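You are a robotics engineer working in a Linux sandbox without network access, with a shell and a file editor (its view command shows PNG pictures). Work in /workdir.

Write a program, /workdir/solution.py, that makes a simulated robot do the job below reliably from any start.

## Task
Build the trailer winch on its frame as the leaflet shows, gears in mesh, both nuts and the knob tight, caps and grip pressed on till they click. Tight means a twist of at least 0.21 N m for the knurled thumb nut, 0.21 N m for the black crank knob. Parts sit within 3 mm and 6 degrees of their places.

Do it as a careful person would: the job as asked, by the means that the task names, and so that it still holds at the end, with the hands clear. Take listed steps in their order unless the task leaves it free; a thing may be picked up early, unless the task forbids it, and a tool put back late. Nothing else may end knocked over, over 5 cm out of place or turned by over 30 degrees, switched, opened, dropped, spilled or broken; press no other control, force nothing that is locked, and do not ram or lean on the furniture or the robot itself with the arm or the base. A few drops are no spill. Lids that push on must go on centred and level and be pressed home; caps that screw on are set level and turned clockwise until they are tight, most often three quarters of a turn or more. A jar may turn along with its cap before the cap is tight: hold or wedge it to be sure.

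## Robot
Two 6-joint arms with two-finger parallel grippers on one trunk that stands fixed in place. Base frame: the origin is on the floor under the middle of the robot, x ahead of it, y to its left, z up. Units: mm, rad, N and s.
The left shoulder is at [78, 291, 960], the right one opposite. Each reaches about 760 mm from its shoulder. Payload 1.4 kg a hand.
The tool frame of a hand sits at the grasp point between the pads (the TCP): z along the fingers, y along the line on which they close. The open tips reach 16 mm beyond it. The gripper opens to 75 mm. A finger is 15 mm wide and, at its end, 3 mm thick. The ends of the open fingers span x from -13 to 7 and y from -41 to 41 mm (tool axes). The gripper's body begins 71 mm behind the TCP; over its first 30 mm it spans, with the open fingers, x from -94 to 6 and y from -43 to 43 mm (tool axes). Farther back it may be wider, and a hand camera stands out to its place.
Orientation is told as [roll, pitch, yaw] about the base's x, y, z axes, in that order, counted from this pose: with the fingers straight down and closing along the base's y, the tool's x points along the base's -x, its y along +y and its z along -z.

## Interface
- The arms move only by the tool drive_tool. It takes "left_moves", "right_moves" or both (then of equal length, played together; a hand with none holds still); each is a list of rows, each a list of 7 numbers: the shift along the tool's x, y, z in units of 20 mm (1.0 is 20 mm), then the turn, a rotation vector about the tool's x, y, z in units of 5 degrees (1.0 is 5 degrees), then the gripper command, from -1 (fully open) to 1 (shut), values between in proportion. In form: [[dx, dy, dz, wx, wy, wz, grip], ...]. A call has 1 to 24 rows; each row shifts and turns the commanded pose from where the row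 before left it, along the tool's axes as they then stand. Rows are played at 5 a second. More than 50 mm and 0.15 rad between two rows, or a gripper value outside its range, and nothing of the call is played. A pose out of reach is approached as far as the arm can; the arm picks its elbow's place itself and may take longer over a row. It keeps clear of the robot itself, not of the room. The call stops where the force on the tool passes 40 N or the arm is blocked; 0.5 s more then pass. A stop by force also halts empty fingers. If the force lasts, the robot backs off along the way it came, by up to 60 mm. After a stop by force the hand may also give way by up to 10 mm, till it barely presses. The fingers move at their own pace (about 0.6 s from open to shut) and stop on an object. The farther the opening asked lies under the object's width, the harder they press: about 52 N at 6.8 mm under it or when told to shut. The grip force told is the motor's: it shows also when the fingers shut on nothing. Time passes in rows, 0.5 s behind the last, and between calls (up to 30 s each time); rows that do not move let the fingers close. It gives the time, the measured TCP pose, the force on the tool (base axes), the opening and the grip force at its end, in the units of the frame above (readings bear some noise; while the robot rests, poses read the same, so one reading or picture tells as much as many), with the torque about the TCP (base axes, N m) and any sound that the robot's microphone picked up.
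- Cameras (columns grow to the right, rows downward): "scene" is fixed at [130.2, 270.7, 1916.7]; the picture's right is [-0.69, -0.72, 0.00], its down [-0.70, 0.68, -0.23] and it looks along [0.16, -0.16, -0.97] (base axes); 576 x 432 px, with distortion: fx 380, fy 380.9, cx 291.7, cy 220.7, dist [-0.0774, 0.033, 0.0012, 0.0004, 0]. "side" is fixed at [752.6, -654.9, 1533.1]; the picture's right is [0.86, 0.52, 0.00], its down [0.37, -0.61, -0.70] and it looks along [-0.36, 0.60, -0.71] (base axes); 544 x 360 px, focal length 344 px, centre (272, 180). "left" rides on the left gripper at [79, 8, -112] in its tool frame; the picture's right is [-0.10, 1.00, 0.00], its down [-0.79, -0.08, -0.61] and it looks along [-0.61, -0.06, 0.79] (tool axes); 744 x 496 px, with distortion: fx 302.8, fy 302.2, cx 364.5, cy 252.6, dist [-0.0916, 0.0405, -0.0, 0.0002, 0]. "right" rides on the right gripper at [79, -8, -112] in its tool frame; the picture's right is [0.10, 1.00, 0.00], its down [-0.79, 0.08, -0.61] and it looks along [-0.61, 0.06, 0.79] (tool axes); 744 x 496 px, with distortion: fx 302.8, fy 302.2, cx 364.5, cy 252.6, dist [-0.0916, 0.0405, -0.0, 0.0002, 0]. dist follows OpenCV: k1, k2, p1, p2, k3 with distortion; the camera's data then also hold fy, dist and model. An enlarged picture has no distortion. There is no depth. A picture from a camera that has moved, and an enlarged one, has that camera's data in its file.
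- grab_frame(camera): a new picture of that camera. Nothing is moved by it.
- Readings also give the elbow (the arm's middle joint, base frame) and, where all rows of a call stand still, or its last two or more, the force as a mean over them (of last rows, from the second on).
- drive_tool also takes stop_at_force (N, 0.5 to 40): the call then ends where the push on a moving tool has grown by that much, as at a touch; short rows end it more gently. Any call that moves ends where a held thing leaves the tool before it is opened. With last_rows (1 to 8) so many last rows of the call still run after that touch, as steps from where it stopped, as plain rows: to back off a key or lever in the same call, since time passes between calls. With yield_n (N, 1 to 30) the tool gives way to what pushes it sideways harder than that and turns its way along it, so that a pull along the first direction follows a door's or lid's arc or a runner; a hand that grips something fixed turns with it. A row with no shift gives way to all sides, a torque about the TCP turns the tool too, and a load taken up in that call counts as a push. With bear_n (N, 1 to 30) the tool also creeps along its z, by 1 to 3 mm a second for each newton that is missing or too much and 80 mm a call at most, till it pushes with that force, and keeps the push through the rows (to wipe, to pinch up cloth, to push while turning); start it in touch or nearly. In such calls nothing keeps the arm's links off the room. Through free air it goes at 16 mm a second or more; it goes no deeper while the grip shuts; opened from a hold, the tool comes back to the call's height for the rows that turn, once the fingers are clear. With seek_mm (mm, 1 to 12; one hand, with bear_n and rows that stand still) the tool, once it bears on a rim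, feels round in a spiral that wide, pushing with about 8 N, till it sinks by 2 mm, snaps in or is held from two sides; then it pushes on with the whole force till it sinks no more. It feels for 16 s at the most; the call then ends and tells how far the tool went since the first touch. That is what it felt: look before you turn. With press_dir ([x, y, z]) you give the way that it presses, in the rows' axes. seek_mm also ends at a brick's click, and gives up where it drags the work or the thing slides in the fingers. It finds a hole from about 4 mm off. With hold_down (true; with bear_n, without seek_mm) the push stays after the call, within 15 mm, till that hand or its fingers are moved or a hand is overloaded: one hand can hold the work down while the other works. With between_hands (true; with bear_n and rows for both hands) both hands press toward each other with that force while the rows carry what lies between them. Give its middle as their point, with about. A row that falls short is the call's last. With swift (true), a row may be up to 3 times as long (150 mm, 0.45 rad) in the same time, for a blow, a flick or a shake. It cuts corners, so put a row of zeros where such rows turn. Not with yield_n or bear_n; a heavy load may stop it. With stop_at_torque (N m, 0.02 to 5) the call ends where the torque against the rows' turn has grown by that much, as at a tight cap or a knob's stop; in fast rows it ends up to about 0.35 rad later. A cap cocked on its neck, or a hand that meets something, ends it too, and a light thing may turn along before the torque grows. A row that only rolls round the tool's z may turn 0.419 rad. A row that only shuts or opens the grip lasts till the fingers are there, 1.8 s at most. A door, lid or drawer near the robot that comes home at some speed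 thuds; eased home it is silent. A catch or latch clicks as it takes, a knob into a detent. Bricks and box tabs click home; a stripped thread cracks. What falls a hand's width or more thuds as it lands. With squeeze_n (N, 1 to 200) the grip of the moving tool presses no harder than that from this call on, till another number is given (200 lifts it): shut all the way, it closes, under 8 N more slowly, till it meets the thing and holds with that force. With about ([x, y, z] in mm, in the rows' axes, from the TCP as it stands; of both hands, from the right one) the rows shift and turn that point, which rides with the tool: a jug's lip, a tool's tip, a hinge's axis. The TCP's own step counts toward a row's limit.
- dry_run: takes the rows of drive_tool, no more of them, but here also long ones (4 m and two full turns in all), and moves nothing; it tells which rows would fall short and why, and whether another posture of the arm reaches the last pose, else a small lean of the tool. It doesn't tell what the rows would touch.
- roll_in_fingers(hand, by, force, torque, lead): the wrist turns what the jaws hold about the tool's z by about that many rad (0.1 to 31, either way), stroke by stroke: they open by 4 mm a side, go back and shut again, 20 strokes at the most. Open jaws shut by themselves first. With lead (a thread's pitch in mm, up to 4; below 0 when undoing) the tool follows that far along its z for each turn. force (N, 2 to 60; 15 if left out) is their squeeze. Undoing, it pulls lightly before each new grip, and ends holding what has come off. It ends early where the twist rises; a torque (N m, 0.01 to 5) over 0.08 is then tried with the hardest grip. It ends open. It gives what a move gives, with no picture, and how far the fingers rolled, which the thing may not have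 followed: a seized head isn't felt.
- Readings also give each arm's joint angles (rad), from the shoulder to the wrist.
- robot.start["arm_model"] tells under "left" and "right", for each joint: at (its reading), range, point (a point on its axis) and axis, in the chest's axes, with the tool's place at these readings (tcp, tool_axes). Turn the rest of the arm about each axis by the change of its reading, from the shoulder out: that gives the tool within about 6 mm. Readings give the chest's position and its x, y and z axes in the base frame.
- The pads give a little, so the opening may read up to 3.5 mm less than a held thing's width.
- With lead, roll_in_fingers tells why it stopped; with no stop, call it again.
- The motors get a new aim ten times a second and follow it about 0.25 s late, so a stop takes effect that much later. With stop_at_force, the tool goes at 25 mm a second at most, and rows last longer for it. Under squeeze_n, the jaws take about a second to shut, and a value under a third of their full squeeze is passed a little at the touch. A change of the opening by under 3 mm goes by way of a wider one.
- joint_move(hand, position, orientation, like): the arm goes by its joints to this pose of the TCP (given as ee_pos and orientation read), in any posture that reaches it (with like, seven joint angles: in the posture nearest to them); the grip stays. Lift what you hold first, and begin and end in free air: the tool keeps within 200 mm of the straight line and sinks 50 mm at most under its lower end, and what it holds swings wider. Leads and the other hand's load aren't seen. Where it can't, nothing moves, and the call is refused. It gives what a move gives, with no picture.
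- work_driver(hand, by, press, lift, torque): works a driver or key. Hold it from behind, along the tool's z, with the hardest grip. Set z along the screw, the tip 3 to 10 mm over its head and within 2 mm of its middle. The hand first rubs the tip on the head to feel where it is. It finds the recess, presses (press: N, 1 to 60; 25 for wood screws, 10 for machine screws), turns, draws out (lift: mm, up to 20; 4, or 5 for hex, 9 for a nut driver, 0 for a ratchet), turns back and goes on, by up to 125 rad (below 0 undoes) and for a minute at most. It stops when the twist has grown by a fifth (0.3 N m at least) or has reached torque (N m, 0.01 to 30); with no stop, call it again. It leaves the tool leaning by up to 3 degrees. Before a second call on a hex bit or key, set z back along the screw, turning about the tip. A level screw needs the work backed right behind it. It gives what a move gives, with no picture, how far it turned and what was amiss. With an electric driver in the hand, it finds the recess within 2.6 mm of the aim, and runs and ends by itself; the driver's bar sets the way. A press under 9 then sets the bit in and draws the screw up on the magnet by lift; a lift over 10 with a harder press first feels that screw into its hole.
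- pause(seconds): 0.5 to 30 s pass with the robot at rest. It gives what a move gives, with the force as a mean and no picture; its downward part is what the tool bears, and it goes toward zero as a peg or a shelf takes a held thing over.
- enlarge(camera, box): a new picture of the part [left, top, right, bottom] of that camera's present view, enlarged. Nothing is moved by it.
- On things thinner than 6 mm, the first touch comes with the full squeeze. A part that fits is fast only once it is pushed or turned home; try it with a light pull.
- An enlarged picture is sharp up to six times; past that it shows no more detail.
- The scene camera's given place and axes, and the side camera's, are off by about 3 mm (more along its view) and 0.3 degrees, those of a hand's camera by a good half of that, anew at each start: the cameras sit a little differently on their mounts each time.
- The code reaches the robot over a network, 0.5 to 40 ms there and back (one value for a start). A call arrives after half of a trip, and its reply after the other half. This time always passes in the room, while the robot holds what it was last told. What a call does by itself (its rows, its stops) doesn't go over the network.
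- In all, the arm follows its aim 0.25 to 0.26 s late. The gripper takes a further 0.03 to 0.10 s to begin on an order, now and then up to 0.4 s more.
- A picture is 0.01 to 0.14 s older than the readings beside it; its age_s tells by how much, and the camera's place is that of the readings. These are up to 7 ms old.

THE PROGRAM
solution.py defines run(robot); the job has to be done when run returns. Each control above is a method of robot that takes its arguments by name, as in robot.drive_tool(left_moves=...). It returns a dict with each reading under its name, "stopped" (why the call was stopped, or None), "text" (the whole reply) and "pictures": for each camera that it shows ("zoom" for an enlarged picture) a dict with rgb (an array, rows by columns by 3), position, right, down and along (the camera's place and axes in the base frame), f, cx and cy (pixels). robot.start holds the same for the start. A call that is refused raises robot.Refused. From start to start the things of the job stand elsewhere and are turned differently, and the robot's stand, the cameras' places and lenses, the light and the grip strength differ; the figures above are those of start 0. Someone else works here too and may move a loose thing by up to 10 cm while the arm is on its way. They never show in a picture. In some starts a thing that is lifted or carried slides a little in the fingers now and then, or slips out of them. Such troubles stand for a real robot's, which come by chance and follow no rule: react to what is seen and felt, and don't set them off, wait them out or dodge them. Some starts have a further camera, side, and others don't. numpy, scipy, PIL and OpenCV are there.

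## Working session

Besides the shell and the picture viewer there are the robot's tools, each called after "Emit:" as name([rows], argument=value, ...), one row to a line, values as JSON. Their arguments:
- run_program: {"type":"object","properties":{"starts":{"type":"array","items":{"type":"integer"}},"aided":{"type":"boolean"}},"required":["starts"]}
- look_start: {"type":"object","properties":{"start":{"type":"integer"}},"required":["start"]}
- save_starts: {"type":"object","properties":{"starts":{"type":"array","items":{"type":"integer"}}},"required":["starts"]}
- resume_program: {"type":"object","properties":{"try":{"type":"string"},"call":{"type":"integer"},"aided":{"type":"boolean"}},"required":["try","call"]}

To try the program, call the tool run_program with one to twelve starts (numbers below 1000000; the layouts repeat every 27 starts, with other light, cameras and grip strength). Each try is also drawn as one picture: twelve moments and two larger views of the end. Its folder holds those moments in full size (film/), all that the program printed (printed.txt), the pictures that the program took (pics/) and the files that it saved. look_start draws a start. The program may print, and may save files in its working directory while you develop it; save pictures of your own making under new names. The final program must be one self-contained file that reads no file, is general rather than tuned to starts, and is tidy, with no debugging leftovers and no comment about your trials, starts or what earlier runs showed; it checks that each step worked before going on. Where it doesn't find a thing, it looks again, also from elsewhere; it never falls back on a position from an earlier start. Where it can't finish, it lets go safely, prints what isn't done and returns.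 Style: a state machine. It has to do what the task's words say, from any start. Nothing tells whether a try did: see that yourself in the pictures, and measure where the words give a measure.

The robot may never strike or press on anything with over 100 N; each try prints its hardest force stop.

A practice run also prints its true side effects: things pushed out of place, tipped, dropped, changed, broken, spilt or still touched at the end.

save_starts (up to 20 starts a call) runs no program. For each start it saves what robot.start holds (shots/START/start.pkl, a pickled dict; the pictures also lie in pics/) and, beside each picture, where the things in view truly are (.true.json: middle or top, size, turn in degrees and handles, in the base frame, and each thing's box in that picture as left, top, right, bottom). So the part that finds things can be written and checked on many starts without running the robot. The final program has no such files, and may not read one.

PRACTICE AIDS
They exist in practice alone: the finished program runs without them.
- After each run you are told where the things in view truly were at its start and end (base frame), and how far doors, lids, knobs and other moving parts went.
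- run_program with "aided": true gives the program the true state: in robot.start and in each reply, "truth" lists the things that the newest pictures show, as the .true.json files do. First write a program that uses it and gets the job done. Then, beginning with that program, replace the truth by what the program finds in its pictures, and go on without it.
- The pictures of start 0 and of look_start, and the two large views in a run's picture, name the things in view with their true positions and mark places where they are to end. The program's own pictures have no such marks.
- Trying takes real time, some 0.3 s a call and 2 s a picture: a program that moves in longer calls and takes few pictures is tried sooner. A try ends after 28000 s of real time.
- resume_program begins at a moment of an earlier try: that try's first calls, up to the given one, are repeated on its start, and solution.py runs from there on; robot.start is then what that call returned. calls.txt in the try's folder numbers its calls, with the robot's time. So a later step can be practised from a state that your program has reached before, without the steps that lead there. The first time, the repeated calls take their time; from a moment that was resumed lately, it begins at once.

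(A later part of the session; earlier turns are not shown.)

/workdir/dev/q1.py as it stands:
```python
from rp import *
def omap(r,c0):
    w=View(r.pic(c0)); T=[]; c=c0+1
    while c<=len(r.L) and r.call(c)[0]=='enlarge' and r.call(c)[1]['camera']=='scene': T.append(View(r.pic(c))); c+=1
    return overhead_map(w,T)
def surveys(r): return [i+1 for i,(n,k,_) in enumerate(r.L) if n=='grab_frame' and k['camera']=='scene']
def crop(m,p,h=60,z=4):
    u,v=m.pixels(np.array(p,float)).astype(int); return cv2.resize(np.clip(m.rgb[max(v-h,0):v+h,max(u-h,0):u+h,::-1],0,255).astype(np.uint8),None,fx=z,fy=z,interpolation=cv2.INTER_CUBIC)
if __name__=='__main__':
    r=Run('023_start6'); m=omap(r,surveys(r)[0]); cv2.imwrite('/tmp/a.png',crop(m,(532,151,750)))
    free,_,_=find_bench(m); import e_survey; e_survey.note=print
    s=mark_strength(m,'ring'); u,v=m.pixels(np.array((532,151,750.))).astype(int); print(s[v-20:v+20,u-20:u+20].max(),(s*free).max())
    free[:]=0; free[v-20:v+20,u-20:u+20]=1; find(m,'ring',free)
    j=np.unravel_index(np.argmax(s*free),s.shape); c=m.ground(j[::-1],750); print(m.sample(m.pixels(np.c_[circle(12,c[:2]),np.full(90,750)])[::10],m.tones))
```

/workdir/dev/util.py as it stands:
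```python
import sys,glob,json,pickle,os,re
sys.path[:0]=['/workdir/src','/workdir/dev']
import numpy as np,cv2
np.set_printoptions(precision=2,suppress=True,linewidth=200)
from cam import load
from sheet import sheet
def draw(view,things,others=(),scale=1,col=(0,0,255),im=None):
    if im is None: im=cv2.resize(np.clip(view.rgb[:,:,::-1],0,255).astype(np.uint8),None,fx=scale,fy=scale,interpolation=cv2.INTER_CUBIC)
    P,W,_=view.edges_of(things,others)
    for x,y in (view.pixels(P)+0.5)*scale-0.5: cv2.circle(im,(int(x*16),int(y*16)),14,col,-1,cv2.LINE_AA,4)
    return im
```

```bash
cd /workdir; cat src/e_survey.py src/n_main.py; cat dev/drv2.py
```

```text
from d_vision import *

# ------------------------------------------------------------------ survey

AREA = np.array([[200.0, -560.0], [1000.0, 800.0]])
MAP_SCALE = 1.4    # pixels to a mm
# A round mark on each kind of thing: its middle, the radii of its edges, a colour and its radius.
MARKS = {
    "frame": ((*BEARING, 0), [7.25], "white", 45),
    "plate": ((*BEARING, 4), [9.85], "white", 17),
    "drum": ((0, 0, 51), [10.7, 27], "blue", 19),
    "cheek": ((0, 0, 2), [40], "brass", 30),
    "block": ((0, 0, 20), [], "wood", 21),
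    "washer": ((0, 0, 2.5), [7.15, 16], "white", 11.5),
    "knob": ((0, 0, 16), [4.8, 8.4], "black", 11.5),
    "pawl": ((0, 0, 10), [4.55, 9], "red", 6.8),
    "bush": ((0, 0, 12.6), [7.3, 14], "bronze", 10.2),
    "nut": ((0, 0, 14), [5, 14.2], "brass", 9),
    "tube": ((0, 0, 70), [4.6, 9.5], "white", 7),
    "crank": ((0, 0, 10), [5.5], "white", 9),
    "ring": ((0, 0, 10), [8.5], "steel", 12),
    "blue cap": ((0, 0, 13), [11.3], "blue", 6),
    "yellow cap": ((0, 0, 11), [8], "yellow", 4),
    "grip": ((0, 0, 64), [13.2], "black", 8),
}
# How the tall parts lie when they have fallen over: the height of the middle, and the axis's lean.
LYING = {"tube": (9.5, 90 * DEG), "grip": (13.4, 90 * DEG), "shaft": (11.0, 95.2 * DEG)}


def overhead_map(whole, tiles):
    """The enlarged tiles joined into one picture, as a camera looking straight down sees it."""
    eye = whole.camera[:3, 3]
    height, width = np.rint(np.ptp(AREA, axis=0) * MAP_SCALE).astype(int)
    row, column = np.mgrid[4:height:8, 4:width:8] / MAP_SCALE
    ground = np.dstack([AREA[1, 0] - row, AREA[1, 1] - column, np.full(row.shape, BENCH_Z)])

    def pixels_in(view):
        return cv2.resize(view.pixels(ground).astype(np.float32), (width, height))

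    at = pixels_in(whole)
    coarse, shown = whole.sample(at), whole.inside(at)
    rgb = coarse.copy()
    for tile in tiles:
        at = pixels_in(tile)
        inside = tile.inside(at, 1)
        if inside.any():
            rgb[inside] = tile.sample(at)[inside]
            rgb[inside] *= np.median((coarse[inside] + 1) / (rgb[inside] + 1), 0)
    cy, cx = (AREA[1] - eye[:2]) * MAP_SCALE
    rgb[~shown] = 0
    return View(dict(rgb=rgb, f=(eye[2] - BENCH_Z) * MAP_SCALE, cx=cx, cy=cy, position=eye,
                     right=(0, -1, 0), down=(-1, 0, 0), along=(0, 0, -1)))


def mark_strength(view, kind):
    """How much each pixel of the map looks like the middle of that kind's mark."""
    (_, _, z), radii, colour, colour_radius = MARKS[kind]
    scale = view.focal[0] / (view.camera[2, 3] - BENCH_Z - z)
    half = int(max(*radii, colour_radius, 0) * scale) + 3
    y, x = np.mgrid[-half:half + 1, -half:half + 1]

    def ring(radius):
        weight = np.exp(-(np.hypot(x, y) - radius * scale) ** 2)
        return weight / weight.sum()

    strength = 0.1
    if radii:
        rings, angle = np.mean([ring(r) for r in radii], 0), 2 * np.arctan2(y, x)
        strength += sum(cv2.filter2D(view.grain(0.8)[..., i], -1, rings * wave(angle))
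                        for i, wave in enumerate((np.cos, np.sin)))
    tint = cv2.filter2D(view.likeness(view.tones, colour), -1, ring(colour_radius))
    return strength * (0.2 + tint ** 2)


def best_yaw(view, thing, centre, others=(), yaws=None):
    """The thing's pose after that turn about an upright through `centre` which fits best."""
    if yaws is None:
        period = PERIODS.get(thing.kind, 0.01)
        yaws = np.arange(0, period, 1.5 / np.ptp(thing.shape.bounds[:, 0]))
    poses = [turned(thing.pose, centre, rot(thing.pose[:3, 2] * yaw)) for yaw in yaws]
    return max(poses, key=lambda p: view.backing(Thing(thing.kind, p), others, 1.3))


def find(view, kind, free, foot):
    """What may be things of that kind standing on the free part of the map, each with its merit."""
    if kind not in MARKS:
        return []
    mark = np.array(MARKS[kind][0], float)
    strength = mark_strength(view, kind) * free
    found, best = [], strength.max()
    while len(found) < 5 and strength.max() > 0.5 * best:
        row, column = np.unravel_index(np.argmax(strength), strength.shape)
        share = strength[row, column] / best
        cv2.circle(strength, (column, row), int(12 * MAP_SCALE), 0, -1)
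        centre = view.ground((column, row), foot + mark[2])
        thing = Thing(kind, best_yaw(view, Thing(kind, pose(centre - mark)), centre))
        fit = align(view, *view.edges_of([thing], gap=1.5)[:2], thing.pose,
                    spread(2, 2, 0.01, 1e-4, 1e-4, 0.1), np.zeros(6))
        thing.correct(fit.step)
        found.append((share * fit.support * (0.3 + 0.7 * view.colour_match(thing)), thing))
    note("find", kind, np.round([f[0] for f in found], 2))
    return found


def likeliest(found, count):
    return [thing for merit, thing in sorted(found, key=lambda f: -f[0])[:count] if merit > 0.2]


def hull_of(view, points):
    return cv2.convexHull(np.rint(view.pixels(points)).clip(-9999, 9999).astype(np.int32))


def cover(view, free, thing):
    """Takes what the thing hides off the free part of the map."""
    rods = [[(*p, z) for p in circle(radius + 1, (x, y))[::4] for z in (foot, top)]
            for x, y, radius, foot, top in thing.shape.rods]
    boxes = [list(itertools.product(*box.reshape(2, 3).T)) for box in thing.shape.boxes]
    for corners in rods + boxes:
        cv2.fillConvexPoly(free, hull_of(view, apply(thing.pose, corners)), 0)


def outlines(mask, width):
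    """The outlines of the mask's patches that are wider than that, the largest first."""
    kernel = cv2.getStructuringElement(cv2.MORPH_ELLIPSE, (int(width * MAP_SCALE) | 1,) * 2)
    mask = cv2.morphologyEx(mask.astype(np.uint8), cv2.MORPH_OPEN, kernel)
    found, _ = cv2.findContours(mask, cv2.RETR_EXTERNAL, cv2.CHAIN_APPROX_NONE)
    return sorted(found, key=cv2.contourArea, reverse=True)


def find_lying(view, kind, free):
    """What may be tall parts of that kind that have fallen over, each with its merit."""
    if kind not in LYING:
        return []
    (height, lean), length, found = LYING[kind], SHAPES[kind].height, []
    for outline in outlines(free & (view.likeness(view.tones, "bench") < 0.5), 7)[:12]:
        box = view.ground(cv2.boxPoints(cv2.minAreaRect(outline)), BENCH_Z + height)
        side = max(box[1] - box[0], box[2] - box[1], key=norm)
        if not 0.6 * length < norm(side) < 1.5 * length:
            continue
        for way in (side, -side):
            pivot, doubt = upright(*box.mean(0), bearing(way)), spread(6, 3, 0.01, 1e-4, 1e-4, 0.1)
            place = pivot @ pose(axes=ry(lean)) @ pose(-UP * length / 2)
            points, ways, _ = view.edges_of([Thing(kind, place)], gap=1.5)
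            if len(points) > 12:
                fit = align(view, points, ways, pivot, doubt, search(view, points, ways, pivot, doubt))
                found.append((fit.support - 0.05, Thing(kind, pivot @ nudge(fit.step) @ inv(pivot) @ place)))
    note("lying", kind, np.round([f[0] for f in found], 2))
    return found


def find_bench(view):
    """The bench's top on the map, less the leaflet; its corners; and the leaflet."""
    green = view.likeness(view.tones, "bench") > 0.5
    rim = cv2.convexHull(outlines(green, 8)[0])
    free = cv2.fillConvexPoly(np.zeros(green.shape, np.uint8), rim, 1)
    sheet = max(outlines(free & ~green, 30)[:2], key=lambda o: -o[:, 0, 1].mean())
    cv2.fillPoly(free, [sheet], 0)
    points = view.ground(sheet[:, 0], BENCH_Z)
    chords = [(a, b) for a, b in zip(points[::10], np.roll(points, -300, 0)[::10])
              if unit(b - a)[1] < -0.8]
    on_line = max((np.abs((points - a) @ unit(np.cross(UP, b - a))) < 2 for a, b in chords),
                  key=np.sum)
    foot = points[on_line]
    left, right = foot[np.argmax(foot[:, 1])], foot[np.argmin(foot[:, 1])]
    leaflet = Thing("leaflet", upright(*(left + right) / 2, bearing(right - left)))
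    corners = view.ground(cv2.boxPoints(cv2.minAreaRect(rim)), BENCH_Z)[:, :2]
    return free, corners, leaflet
from m_fastening import *


# ----------------------------------------------------------- state machine

# Where a hand looks about: swing, heading, tilt, height, and how far short of the frame.
LOOKOUTS = ((0, 0, 20, 980, 90), (0.3, 0.7, 15, 930, 60), (0.6, -0.7, 25, 930, 60))
SEARCHES = ((0.3, 0, 0, 1000, 250), (0, 0, 15, 950, 0), (0.8, 0, 10, 960, 40))
PATIENCE = 9    # mishaps in one step, and moves on a part's way


class Builder:
    """Each state is a method that does its work, checks it and gives the next state."""

    def __init__(self, robot):
        self.scene = Scene(robot)
        self.todo, self.done = list(STEPS), []
        self.thing = self.move = self.dragging = self.origin = self.fitting = None
        self.mishaps, self.tried, self.calibrated = [], [], False

    def run(self, state):
        while state:
            checkpoint((self, state.__name__), state.__name__ + " " + (self.todo[0].kind if self.todo else ""))  # DEV
            try:
                state = state()
            except Exception as mishap:
                mishap_note(mishap)  # DEV
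                self.mishaps.append(mishap)
                state = self.recover if len(self.mishaps) <= PATIENCE else self.give_up

    @property
    def step(self):
        return self.todo[0]

    @property
    def arm(self):
        return self.move.grasp.arm

    def park(self, *arms):
        for arm in sorted(arms or self.scene.arms, key=lambda arm: -arm.at[2]):
            if norm(arm.q - parked(arm)) > 0.1:
                travel(self.scene, arm, parked(arm))

    def look_out(self, arm, swing, heading, tilt, height, short):
        toward = (self.scene.one("frame").at - arm.foot[:3, 3])[:2]
        way = bearing(toward) + swing * arm.side
        spot = polar(np.clip(norm(toward) - short, 300, 480), way, arm.foot[:2, 3])
        axes = tool_axes(way + heading * arm.side, tilt * DEG)
        travel(self.scene, arm, arm.reach(pose((*spot, height), axes), EASY_ELBOW + 0.3))

    def spare_parts(self):
        return [thing for thing in self.scene.all(self.step.kind) if thing not in self.done]

    def survey(self):
        self.park()
        self.scene.survey(self.step.kind)
        note("missing", [kind for kind in MARKS if self.scene.lacking(kind)])
        return self.choose if self.calibrated else self.calibrate

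    def calibrate(self):
        """Learns how each arm and its camera truly stand."""
        for arm in self.scene.arms[::-1]:
            arm.opening = 40
            for lookout in LOOKOUTS:
                self.look_out(arm, *lookout)
                if lookout is LOOKOUTS[0]:
                    self.scene.look_at_fingers(arm)
                self.scene.look_around(arm, together=True)
        self.calibrated = True
        return self.choose

    def choose(self):
        if not self.spare_parts():
            return self.search
        seat = seat_of(self.scene, self.step)[:3, 3]
        self.thing = min(self.spare_parts(), key=lambda thing: norm(thing.at - seat))
        return self.examine if self.mishaps or self.step.kind == "shaft" else self.fetch

    def search(self):
        """Looks with the hands' cameras for a part that the one overhead does not show."""
        scene, kind = self.scene, self.step.kind
        for arm, lookout in itertools.product(scene.arms, SEARCHES):
            self.park(arm.partner)
            arm.opening = FULL_OPENING
            self.look_out(arm, *lookout)
            scene.seek(overhead_map(scene.picture(arm), []), "block" if kind == "shaft" else kind)
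            scene.add_holders()
            if self.spare_parts():
                self.thing = self.spare_parts()[0]
                return self.examine
        raise Lost(f"the {kind} is nowhere to be seen")

    def examine(self):
        """Has a close look at a part whose turn, height or lean is in doubt."""
        scene, thing = self.scene, self.thing
        arm = min(scene.arms, key=lambda arm: norm(arm.foot[:3, 3] - thing.at))
        points = apply(thing.pose, part_skin(thing.kind))
        screens = [other for other in scene.things if other is not thing]
        arm.opening = FULL_OPENING
        arm.follow(vantage(scene, arm, points[::len(points) // 25 + 1], screens, partner_balls(arm)) or [arm.q])
        extra = standing_doubt(thing, 4, 7, 0.06) if self.mishaps else standing_doubt(thing, 1)
        watch(scene, arm, thing, extra, any_turn=thing.kind == "shaft")
        return self.fetch

    def fetch(self):
        if len(self.tried) > PATIENCE:
            raise Stopped(f"the {self.thing.kind} cannot be brought to its place")
        self.move, self.fitting = plan_step(self.scene, self.step, self.thing, self.tried), None
        tool, self.origin = self.thing.pose @ self.move.grasp.tool, self.thing.pose
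        self.tried.append(tool)
        if self.move.cost == np.inf or self.arm.solve(tool, EASY_ELBOW + (0.15 if self.mishaps else -0.05)) is None:
            self.dragging = plan_drag(self.scene, self.thing)
            if self.dragging:
                return self.draw_near
        if self.move.cost == np.inf:
            raise Stopped(f"the {self.thing.kind} is out of reach")
        take(self.scene, self.thing, self.move.grasp)
        return self.fit if self.move.final else self.pass_on

    def draw_near(self):
        drag(self.scene, self.thing, *self.dragging)
        return self.fetch

    def pass_on(self):
        set_down(self.scene, self.arm, self.move.target)
        return self.fetch

    def put_back(self):
        set_down(self.scene, self.arm, self.origin)
        return self.fetch

    def fit(self):
        fitting = Fitting(self.scene, self.arm, self.step, self.move.target @ self.move.grasp.tool)
        fitting.approach()
        self.fitting = fitting
        for _ in range(3):
            fitting.line_up()
            if fitting.enter() and fitting.go_home():
                fitting.release()
                return self.inspect
            self.arm.slide(fitting.tool(self.step.depth + 12))
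        raise Stopped(f"the {self.thing.kind} does not go on")

    def inspect(self):
        if not self.fitting.check():
            self.scene.tracker.hand_over(self.thing, None)
            self.fitting = None
            raise Lost(f"the {self.thing.kind} is not in its place")
        if self.step.fix == "screw":
            return self.screw
        if self.step.fix == "press" and not self.fitting.clicked:
            return self.press
        return self.tick_off if self.fitting.height < 2.5 else self.reseat

    def reseat(self):
        """Takes hold of a part that has stuck on its pin, and works it down."""
        scene, thing = self.scene, self.thing
        self.move = plan_step(scene, self.step, thing, self.tried, in_place=True)
        self.tried.append(thing.pose @ self.move.grasp.tool)
        if self.move.cost == np.inf or len(self.tried) > PATIENCE:
            raise Stopped(f"the {thing.kind} does not go home")
        close_on(scene, thing, self.move.grasp, standing_doubt(thing, 1, 2, 0.03))
        attach(scene, self.arm, thing, self.move.grasp)
        self.fitting = Fitting(scene, self.arm, self.step, self.arm.pose)
        self.fitting.ease()
        if not self.fitting.go_home():
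            self.arm.slide(self.fitting.tool(self.step.depth + 12))
            return self.fit
        self.fitting.release()
        return self.inspect

    def press(self):
        if not press(self.scene, self.thing):
            raise Stopped(f"the {self.thing.kind} does not click")
        return self.inspect

    def screw(self):
        screwing = Screwing(self.scene, self.step, self.thing)
        screwing.get_ready()
        tight = screwing.run_down()
        screwing.leave()
        if not tight:
            raise Stopped(f"the {self.thing.kind} does not get tight")
        return self.tick_off

    def tick_off(self):
        self.done.append(self.thing)
        self.todo.pop(0)
        self.fitting, self.mishaps, self.tried = None, [], []
        return self.choose if self.todo else self.finish

    def recover(self):
        """Frees the hands, and goes on from where the part now is."""
        for arm in self.scene.arms:
            back_off(self.scene, arm)
        if not self.todo:
            return self.finish
        if self.move and self.arm.held:
            self.park(self.arm.partner)
            if len(self.mishaps) % 2 == 0 and self.origin[2, 3] < BENCH_Z + 2:
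                return self.put_back
            return self.fit if self.move.final else self.pass_on
        return self.inspect if self.fitting else self.survey

    def give_up(self):
        print(f"Stopped: {self.mishaps[-1]}. Not done:", ", ".join(step.kind for step in self.todo) or "parking")
        for arm in self.scene.arms:
                back_off(self.scene, arm)
                if arm.held:
                    set_down(self.scene, arm, self.origin)
                self.park(arm)

    def finish(self):
        self.park()
        print("The winch is built.")


def run(robot):
    builder = Builder(robot)
    builder.run(builder.survey)
import sys; sys.path.insert(0,'/workdir/dev')
import hook,traceback
from n_main import *
# (step index, mode): far = fetch the farthest only; lie/flat/deck = practice drop; search = hands' search
JOBS={18:[(12,'far'),(16,'far')],9:[(12,'far')],14:[(5,'far'),(15,'far')],
      0:[(8,'lie'),(17,'lie'),(4,'lie')],2:[(0,'flat'),(6,'deck'),(7,'search'),(10,'flat')]}
def drop(b,mode):
    sc,arm,th=b.scene,b.arm,b.thing
    if mode=='deck': P=[sc.one('frame').pose@upright(60,25,0,y*DEG) for y in range(0,360,15)]
    elif th.kind=='plate': P=[b.origin@upright(25,20,0,0.15)]
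    else: P=free_spots(sc,th,th.at)
    tools=[raised(p,25)@inv(th.local) for p in P]
    if mode=='lie': tools=[t@pose(axes=ry(a)) for t in tools for a in(-.6,.6)]
    tool=min(tools,key=lambda t:strain(arm,t)+crowding(room_for(t,60,sc.obstacles(th)))-clearance(apply(t@th.local,part_skin(th.kind))*(1,1,0)+745*UP,sc.obstacles(th),80)/20)
    reach_over(sc,arm,tool,10); arm.slide(tool); note('PRACTICE DROP',mode,th.at); arm.grip(70); arm.slide(raised(arm.pose,40)); arm.grip(0)
hook.CAP=800
def run(robot):
    robot=hook.attach(robot)
    try:
        st=hook.restore()
        if st is None:
            b=Builder(robot); name='survey'; b.jobs=JOBS[hook.start_number()]; b.todo=[STEPS[i] for i,m in b.jobs]; b.dropped=set()
        else: b,name=st
        mode=lambda:b.jobs[-len(b.todo)][1]
        fit0,choose0,pass0=Builder.fit,Builder.choose,Builder.pass_on
        def maybe_drop():
            if mode() in('lie','flat','deck') and len(b.todo) not in b.dropped: b.dropped.add(len(b.todo)); drop(b,mode())
        def pass_on(b): maybe_drop(); return pass0(b)
        def fit(b):
            maybe_drop()
            if mode()=='far' or b.step.kind in('grip','plate'): note('HELD OK'); set_down(b.scene,b.arm,b.origin); return b.tick_off
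            return fit0(b)
        def choose(b):
            if mode()=='search' and len(b.todo) not in b.dropped:
                b.dropped.add(len(b.todo)); t=b.spare_parts()[0]; note('FORGET',t.at); b.scene.things.remove(t)
            n=choose0(b)
            if mode()=='far': b.thing=max(b.spare_parts(),key=lambda t:min(norm(t.at-a.foot[:3,3]) for a in b.scene.arms))
            return n
        Builder.fit,Builder.choose,Builder.pass_on=fit,choose,pass_on
        import k_steps,n_main
        seat0=k_steps.seat_of
        def seat_of(sc,step,yaw=0.0):
            if step.guide!='frame': return sc.one('frame').pose@upright(32.5+115*(step.guide=='crank'),0,step.seat+(95 if step.guide=='crank' else -15),yaw*(step.kind!='crank'))
            return seat0(sc,step,yaw)
        k_steps.seat_of=n_main.seat_of=seat_of
        b.run(getattr(b,name))
    except Exception: note(traceback.format_exc()); print(traceback.format_exc()[-300:])
    finally: robot.save()
```

```bash
cd /workdir; cat src/g_arm.py; cat dev/r3.py dev/p2.py
```

```text
from f_tracker import *

# -------------------------------------------------------------------- arms
# The six joints: swing, shoulder, elbow, wrist pitch, wrist yaw, roll.

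SIDES = {"left": 1, "right": -1}
LINKS = np.array([264.0, 252.24, 74.0])
ELBOW_KINK = 0.24017
WRIST_TO_TCP = np.array([44.0, 0.0, 166.3])
JOINT_AXES = np.array([(0, 0, 1), (0, 1, 0), (0, 1, 0), (0, 1, 0), (-1, 0, 0), (0, 0, 1)], float)
JOINT_LOW = np.array([-2.0, -0.9, 0.5, -1.536, -1.536, -2.059])
JOINT_HIGH = np.array([2.0, 2.059, 2.7, 1.536, 1.536, 2.059])
EASY_ELBOW = 0.66
# Each link's mass in kg, and where it lies from the link's joint.
MASSES = ((1.2, (0, 0, 132)), (1.0, (0, 0, 126)), (0.45, (0, 0, 37)), (0.4, (0, 0, 20)),
          (0.6, (0, 0, 80)))
STIFFNESS = np.array([80, 80, 80, 10, 10, 10]) * 1e3    # N mm to a rad
FRICTION = np.array([7, 16, 13, 12, 12, 8]) * 1e-3       # as dead bands
FULL_OPENING = 75.0
NO_FORCE = (0.0, (0, 0, 0))    # an upward force that the tool exerts, and the point where it does
# An arm's errors: joint offsets, bending under weight, shift and lean of its foot, link lengths,
# and what is left at the tool in the present posture.
OFFSETS, BENDING, FOOT, LENGTHS, REST = np.split(np.arange(24), [6, 10, 15, 18])
REST_DOUBT = spread(0.4, 0.4, 0.4, 0.002, 0.002, 0.002)
ARM_DOUBT = block_diag(spread(0.6, 0.8, 1.0, 3.5, 2.8, 3.0) * DEG ** 2,
                       spread(0.3, 2, 3, 6) * 1e-6, spread(20, 12, 7, 0.014, 0.014),
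                       spread(1, 1, 1), REST_DOUBT)


def chain(q, links=LINKS):
    """The poses of the six joints and of the tool, from the arm's foot."""
    frames = [pose(axes=rz(q[0]))]
    for shift, axes in (((20, 0, 0), ry(q[1])), ((0, 0, links[0]), ry(q[2] - ELBOW_KINK)),
                        ((0, 0, links[1]), ry(q[3] + ELBOW_KINK)), ((0, 0, links[2]), rx(-q[4])),
                        (0, rz(q[5])), (WRIST_TO_TCP, None)):
        frames.append(frames[-1] @ pose(shift, axes))
    return np.array(frames)


def joints_for(tool, links=LINKS):
    """The joint angles for a tool pose from the foot; the elbow is overbent if out of reach."""
    wrist = apply(tool, -WRIST_TO_TCP)
    swing = bearing(wrist)
    axes = rz(-swing) @ tool[:3, :3]
    pitch, yaw = np.arctan2(axes[0, 2], axes[2, 2]) % (2 * np.pi), np.arcsin(axes[1, 2].clip(-1, 1))
    roll = bearing((rx(yaw) @ ry(-pitch) @ axes)[:, 0])
    out = np.hypot(*wrist[:2]) - 20 - links[2] * np.sin(pitch)
    up = wrist[2] - links[2] * np.cos(pitch)
    cosine = (out ** 2 + up ** 2 - links[0] ** 2 - links[1] ** 2) / (2 * links[0] * links[1])
    bend = np.arccos(np.clip(cosine, -1, 1))
    shoulder = np.arctan2(out, up) - np.arctan2(np.sin(bend), links[0] / links[1] + np.cos(bend))
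    elbow = bend + ELBOW_KINK
    return np.array([swing, shoulder, elbow, pitch - shoulder - elbow, yaw, roll])


def jacobian(frames, point):
    axes = np.einsum("nij,nj->ni", frames[:6, :3, :3], JOINT_AXES)
    return np.hstack([np.cross(axes, point - frames[:6, :3, 3]), axes]).T


def weight_torques(frames):
    """What the arm's own weight puts on each joint, in N m."""
    axes = np.einsum("nij,nj->ni", frames[:6, :3, :3], JOINT_AXES)
    torques = np.zeros(6)
    for link, (mass, centre) in enumerate(MASSES, 1):
        lever = apply(frames[link], centre) - frames[:6, :3, 3]
        moment = lever[:, 0] * axes[:, 1] - lever[:, 1] * axes[:, 0]
        torques[:link + 1] += 9.81e-3 * mass * moment[:link + 1]
    return torques


def leeway(q):
    """How far the joints are from their limits."""
    return min((q - JOINT_LOW).min(), (JOINT_HIGH - q).min())


def tool_axes(heading, tilt):
    """Fingers that close level and lean from straight down toward the heading."""
    return rz(heading) @ ry(-tilt) @ FINGERS_DOWN


class Stopped(Exception):
    """The arm has run into something."""


class Lost(Exception):
    """A part is not where it was believed to be."""


class Arm:
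    def __init__(self, robot, hand, tracker):
        self.robot, self.hand, self.tracker = robot, hand, tracker
        self.side = SIDES[hand]
        self.foot = pose((60, 300 * self.side, 960))
        self.carrier = self.held = self.partner = None
        self.errors = np.zeros(len(ARM_DOUBT))
        self.errors[[1, *BENDING]] = -0.01, 0.0011, 0.0, 0.008, 0.01
        self.sag = np.zeros(6)
        self.load = self.push = NO_FORCE
        self.opening, self.squeeze = FULL_OPENING, 200
        self.q, self.clicks, self.held_width = None, 0, 0.0
        self.moving = self.adrift = False
        self.read(robot.start)
        self.command, self.aim = self.reading, self.q
        self.eye = Thing("camera", np.eye(4), self)
        self.lens = View(robot.start["pictures"][hand])
        self.mount = inv(self.reading) @ self.lens.camera
        tracker.enter(self, ARM_DOUBT)
        tracker.enter(self.eye, spread(1.7, 1.7, 1.7, 0.003, 0.003, 0.003))
        tracker.measure(tracker.slopes(self, None, pose(self.at))[:3],
                        self.reading[:3, 3] - self.at, spread(10, 10, 8))

    # -- where it is

    def read(self, reply):
        self.width = reply[f"{self.hand}_grip_width"]
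        self.force = np.array(reply[f"{self.hand}_contact_force"])
        self.torque = np.array(reply[f"{self.hand}_torque"])
        roll, pitch, yaw = reply[f"{self.hand}_orientation"]
        self.observe(pose(reply[f"{self.hand}_ee_pos"], rz(yaw) @ ry(pitch) @ rx(roll) @ FINGERS_DOWN))

    def observe(self, reading):
        self.reading = reading
        q = joints_for(inv(self.foot) @ reading)
        if self.q is not None:
            kept = np.exp(-norm(q - self.q) / 0.5)
            outward = np.r_[unit(apply(inv(reading), self.foot[:3, 3])), 0, 0, 0]
            stretch = outward * 7 * np.exp(-5 * (min(q[2], self.elbow(self.frames(q)[-1])) - ELBOW_KINK) ** 2)
            self.errors[REST] *= kept
            self.tracker.fade(self.tracker.slots[self][REST], kept,
                              (1 - kept ** 2) * (REST_DOUBT + np.outer(stretch, stretch)))
        self.q, self._slopes = q, None
        self.correct(0)

    def correct(self, step):
        self.errors = self.errors + step
        self.pose = self.frames(self.q)[-1]
        self.at = self.pose[:3, 3]

    def gripper(self, tool=None, width=None):
        tool = self.pose if tool is None else tool
        half = (self.width if width is None else width) / 2
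        return [Thing("finger", tool @ pose((0, half, 0))), Thing("thumb", tool @ pose((0, -half, 0))),
                Thing("palm", tool)]

    def slopes(self):
        if self._slopes is None:
            probes = np.sqrt(ARM_DOUBT) * 1e-3
            self._slopes = np.stack([
                step_of(self.frames(self.q, self.errors + d)[-1] @ inv(self.pose)) / d.max()
                for d in probes], 1)
        return self._slopes

    def true_foot(self, errors):
        return self.foot @ nudge(np.r_[errors[FOOT], 0])

    @staticmethod
    def joint_errors(q, errors):
        return errors[OFFSETS] + np.r_[0, errors[BENDING], 0] * weight_torques(chain(q))

    def frames(self, q, errors=None):
        """Where the joints and the tool truly are when the joints read so."""
        errors = self.errors if errors is None else errors
        frames = self.true_foot(errors) @ chain(q + self.joint_errors(q, errors),
                                                LINKS + errors[LENGTHS])
        frames[-1] = frames[-1] @ nudge(errors[REST])
        return frames

    def elbow(self, tool):
        """How far the elbow is truly bent with the tool there. A stretched arm reads badly."""
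        return joints_for(shifted(tool, -self.foot[:3, 3]))[2]

    def solve(self, tool, least_elbow=JOINT_LOW[2]):
        """What the joints read with the tool truly there; None if it is out of reach."""
        q = joints_for(inv(self.true_foot(self.errors)) @ tool @ inv(nudge(self.errors[REST])),
                       LINKS + self.errors[LENGTHS])
        if leeway(q) < -0.15 or min(q[2], self.elbow(tool)) < least_elbow:
            return None
        q = q - self.joint_errors(q - self.errors[OFFSETS], self.errors)
        return q if leeway(q) > 0.01 else None

    def solve_near(self, tool, least_elbow=JOINT_LOW[2]):
        """The joints for that pose, drawn in toward the foot as far as is needed to reach it."""
        inward = unit((self.foot[:3, 3] - tool[:3, 3]) * (1, 1, 0))
        for distance in np.arange(0, 20) ** 2:
            q = self.solve(shifted(tool, inward * distance), least_elbow)
            if q is not None:
                return q
        return None

    def reach(self, tool, least_elbow=JOINT_LOW[2]):
        q = self.solve_near(tool, least_elbow)
        if q is None:
            raise Stopped("out of reach")
        return q

    # -- how it moves

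    def command_for(self, q):
        """The pose to command, so that the soft joints rest at these angles under their load."""
        frames = chain(q)
        give = sum(jacobian(frames, apply(frames[-1], point))[2] * force / STIFFNESS
                   for force, point in (self.load, self.push))
        return self.foot @ chain(np.clip(q - self.sag + give, JOINT_LOW, JOINT_HIGH))[-1]

    @contextlib.contextmanager
    def bearing(self, force, point):
        """Moves made meanwhile press that point of the tool down with this force."""
        self.push = -force, point
        try:
            yield
        finally:
            self.push = NO_FORCE

    def row(self, step=np.zeros(6)):
        return np.r_[step / np.repeat([20, 5 * DEG], 3), 1 - 2 * self.opening / FULL_OPENING].tolist()

    def rows_through(self, poses):
        return [self.row(step_of(inv(a) @ b)) for a, b in itertools.pairwise([self.command, *poses])]

    def commands(self, path):
        """A pose for each of these joint angles, and more between them where the step is long."""
        poses = [self.command]
        for before, q in itertools.pairwise([self.q, *path]):
            start, goal = poses[-1], self.command_for(q)
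            step = step_of(inv(start) @ goal)
            bending = abs(q[2] - before[2]) / max(0.05, 0.25 * (min(q[2], before[2]) - ELBOW_KINK))
            count = int(max(norm(step[:3]) / 49, norm(step[3:]) / 0.148, bending)) + 1
            poses += [between(start, goal, (k + 1) / count) for k in range(count)]
        return poses[1:]

    def allows(self, path):
        """Whether the robot itself finds that way free."""
        few = path[::-(len(path) // 24 + 1)][::-1]
        try:
            reply = self.robot.dry_run(**{f"{self.hand}_moves": self.rows_through(map(self.command_for, few))})
        except self.robot.Refused:
            return False
        return "short" not in reply["text"]

    def take_in(self, reply):
        """Notes what a call tells of both arms, and raises what has gone wrong."""
        stop = reply["stopped"]
        self.adrift |= bool(stop) or "out of reach" in reply["text"]
        for arm in (self, self.partner):
            arm.read(reply)
            arm.clicks += "heard" in reply["text"] and "snap" in reply["text"].split("heard")[1]
            if stop:
                arm.command, arm.aim = arm.reading, arm.q
        for arm in (self, self.partner):
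            if arm.held and arm.width < arm.held_width - 5:
                raise Lost(f"the {arm.unload(None).kind} has slipped out")
        if stop:
            raise Stopped(stop)

    def drive(self, rows, **options):
        reply = self.robot.drive_tool(**{f"{self.hand}_moves": rows}, squeeze_n=self.squeeze, **options)
        self.moving = True
        for row in rows:
            self.command = self.command @ nudge(row[:6] * np.repeat([20, 5 * DEG], 3))
        self.take_in(reply)

    def unload(self, carrier):
        """Notes that what the hand held now rests on that carrier."""
        thing, self.held, self.load = self.held, None, NO_FORCE
        self.tracker.hand_over(thing, carrier)
        return thing

    def anchor(self):
        """After a stop, makes the commanded pose exactly known again; in free air only."""
        if self.adrift:
            angles = Rotation.from_matrix(self.reading[:3, :3] @ FINGERS_DOWN).as_euler("xyz")
            command, self.adrift = self.reading, False
            with contextlib.suppress(self.robot.Refused):
                self.take_in(self.robot.joint_move(hand=self.hand, position=command[:3, 3].tolist(),
                                                   orientation=angles.tolist()))
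                self.command, self.aim = command, self.q

    def play(self, path, **options):
        """Commands these joint angles."""
        rows = self.rows_through(self.commands(path))
        for first in range(0, len(rows), 24):
            self.drive(rows[first:first + 24], **options)
        self.aim = path[-1]

    def rest(self):
        """Waits until the arm stands still."""
        for _ in range(4 * self.moving):
            before = self.reading
            self.take_in(self.robot.pause(seconds=0.5))
            if distance_between(before, self.reading, 150) < 1.5:
                break
        self.moving = False

    def follow(self, path, **options):
        """Goes through these joint angles, each moving joint led by its dead band."""
        led, stuck, sense = [], self.q, np.zeros(6)
        for q in path:
            moving = np.abs(q - stuck) > 1.5e-3
            sense, stuck = np.where(moving, np.sign(q - stuck), sense), np.where(moving, q, stuck)
            led.append(q + 0.8 * FRICTION * sense)
        self.play([*led, led[-1]], **options)
        self.aim = self.q

    def line(self, goal, stride):
        """The joint angles along the tool's straight way to that pose."""
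        step = step_of(inv(self.pose) @ goal)
        count = int(max(norm(step[:3]) / stride, norm(step[3:]) / 0.1)) + 1
        path = [self.solve_near(between(self.pose, goal, (k + 1) / count)) for k in range(count)]
        return [q for q in path if q is not None] or [self.q]

    def slide(self, goal, stride=12.0):
        self.follow(self.line(goal, stride))

    def shiver(self, q, rows=10):
        """A dying shiver, after which friction leaves the joints nearly where they are told."""
        swing = FRICTION * (1, 1, -1, 1, 1, 1)
        self.play([q + swing * (-1) ** (k + 1) * size
                   for k, size in enumerate(np.linspace(1.7, 0.7, rows))] + [q])

    def settle(self, goal, point=(0, 0, 0), above=0.0, within=0.7):
        """Comes to rest in free air where sinking by `above` would bring the point to its goal."""
        self.anchor()
        q, place = self.reach(goal), apply(goal, point)
        way = jacobian(self.frames(q), place)[:3, 1]
        q[1] += above / way[2]
        for attempt in range(9):
            off = apply(self.pose, point) - place
            miss = norm(off - way * off[2] / way[2] if above else off)
            note("  settle", np.round((self.q - q) * 1e3, 1), "miss %.1f dz %.1f" % (miss, off[2] - above), np.round(self.sag * 1e3))
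            turn = norm(rotvec(inv(goal) @ self.pose))
            if max(miss, 0.3 * abs(off[2] - above), 40 * turn) < within * max(1, 0.35 * attempt):
                return
            if miss > 12 and attempt > 1:
                break
            self.shiver(q)
            self.sag = np.clip(0.95 * self.sag + 0.4 * np.clip(self.q - q, -0.015, 0.015), -0.025, 0.025)
        if miss > 2 + within:
            self.sag = np.zeros(6)
            raise Stopped("something is in the hand's way")

    def sink(self, depth, slack=1.0):
        """Lowers the tool by the shoulder alone, which keeps what settle has gained."""
        shoulder, level = np.eye(6)[1], self.at[2] - depth
        q = self.q - shoulder * depth / jacobian(self.frames(self.q), self.at)[2, 1]
        for lead in (0.8, 1.05, 1.3):
            self.play([q + shoulder * FRICTION * lead] * 2)
            note("  sink", round(depth, 1), "left %.1f" % (self.at[2] - level))
            if self.at[2] < level + slack:
                break
        self.aim = self.q

    def grip(self, opening, squeeze=200):
        rows = self.rows_through(self.commands([self.aim]))[-23:]
        self.opening, self.squeeze = np.clip(opening, 0, FULL_OPENING), squeeze
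        self.drive(rows + [self.row()])
from q1 import *
import e_survey,h_scene
from util import draw
r=Run('024_start0'); S=surveys(r); print(S, sorted(glob.glob(r.dir+'/ck/*.pkl'))[-12:][0])
ims=[]
for c,ck,kind in((S[1],78,'tube'),(S[3],252,'shaft')):
    m=omap(r,c); sc=r.state(ck).scene; t=[t for t in sc.all(kind) if t.lying][0]; sc.things.remove(t)
    def fl(view,kind,free):
        global F; F=free; return []
    h_scene.find_lying=fl; sc.seek(m,kind)
    im=draw(m,[t]); u,v=m.pixels(apply(t.pose,UP*t.shape.height/2)).astype(int)
    ims.append(np.hstack([crop(m,apply(t.pose,UP*t.shape.height/2),110,2),cv2.resize(im[v-110:v+110,u-110:u+110],None,fx=2,fy=2)]))
im=m.rgb[...,::-1].clip(0,255).astype(np.uint8).copy(); cv2.drawContours(im,outlines(F&(m.likeness(m.tones,'bench')<.5),7),-1,(0,0,255),3)
cv2.imwrite('/workdir/view/r3a.png',np.vstack([cv2.resize(im,(880,518))]+ims))
import sys; sys.path[:0]=['/workdir/src','/workdir/dev']
import hook,pickle,time,a_geometry,types
a_geometry.note=lambda *a:0
from n_main import *
def world(s):
    r=types.SimpleNamespace(start=pickle.load(open(f'/workdir/shots/{s}/start.pkl','rb'))); sc=Scene(r)
    T,sc.corners=pickle.load(open(f'/workdir/dev/worlds/world{s}.pkl','rb')); sc.leaflet=T[0]
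    for t in T[1:-1]: sc.add(t,standing_doubt(t,1))
    sc.add_holders(); return sc
if __name__=='__main__':
  for s in sys.argv[1:]:
    sc=world(s); done=[]; out=[]; t0=time.time()
    for st in STEPS:
        th=min((t for t in sc.all(st.kind) if t not in done),key=lambda t:norm(t.at-seat_of(sc,st)[:3,3])); done.append(th); o=st.kind
        for k in range(5):
            m=plan_step(sc,st,th); tool=th.pose@m.grasp.tool
            if m.cost==np.inf or m.grasp.arm.solve(tool,0.61) is None:
                d=plan_drag(sc,th)
                if d: o+=' DRAG%s t%.0f e%.2f %s'%(d[0].hand[0],180-lean_of(d[1])/DEG,d[0].solve(d[1])[2],d[2][:2].round()); th.local=shifted(th.local,d[2]); continue
                o+=' NODRAG'
            o+=' %s%.0f/%.1f'%(m.grasp.arm.hand[0],m.grasp.tilt/DEG,m.cost)
            if m.cost==np.inf: o+=str(th.at[:2].round())
            th.carrier=None; th.local=m.target
            if m.final: break
        if k==0 and m.cost<2.5: continue
        out.append(o)
    print(s,'frame',sc.one('frame').at[:2].round(),round(yaw_of(sc.one('frame').pose)/DEG),'%.0fs'%(time.time()-t0),' | '.join(out),flush=True)
```

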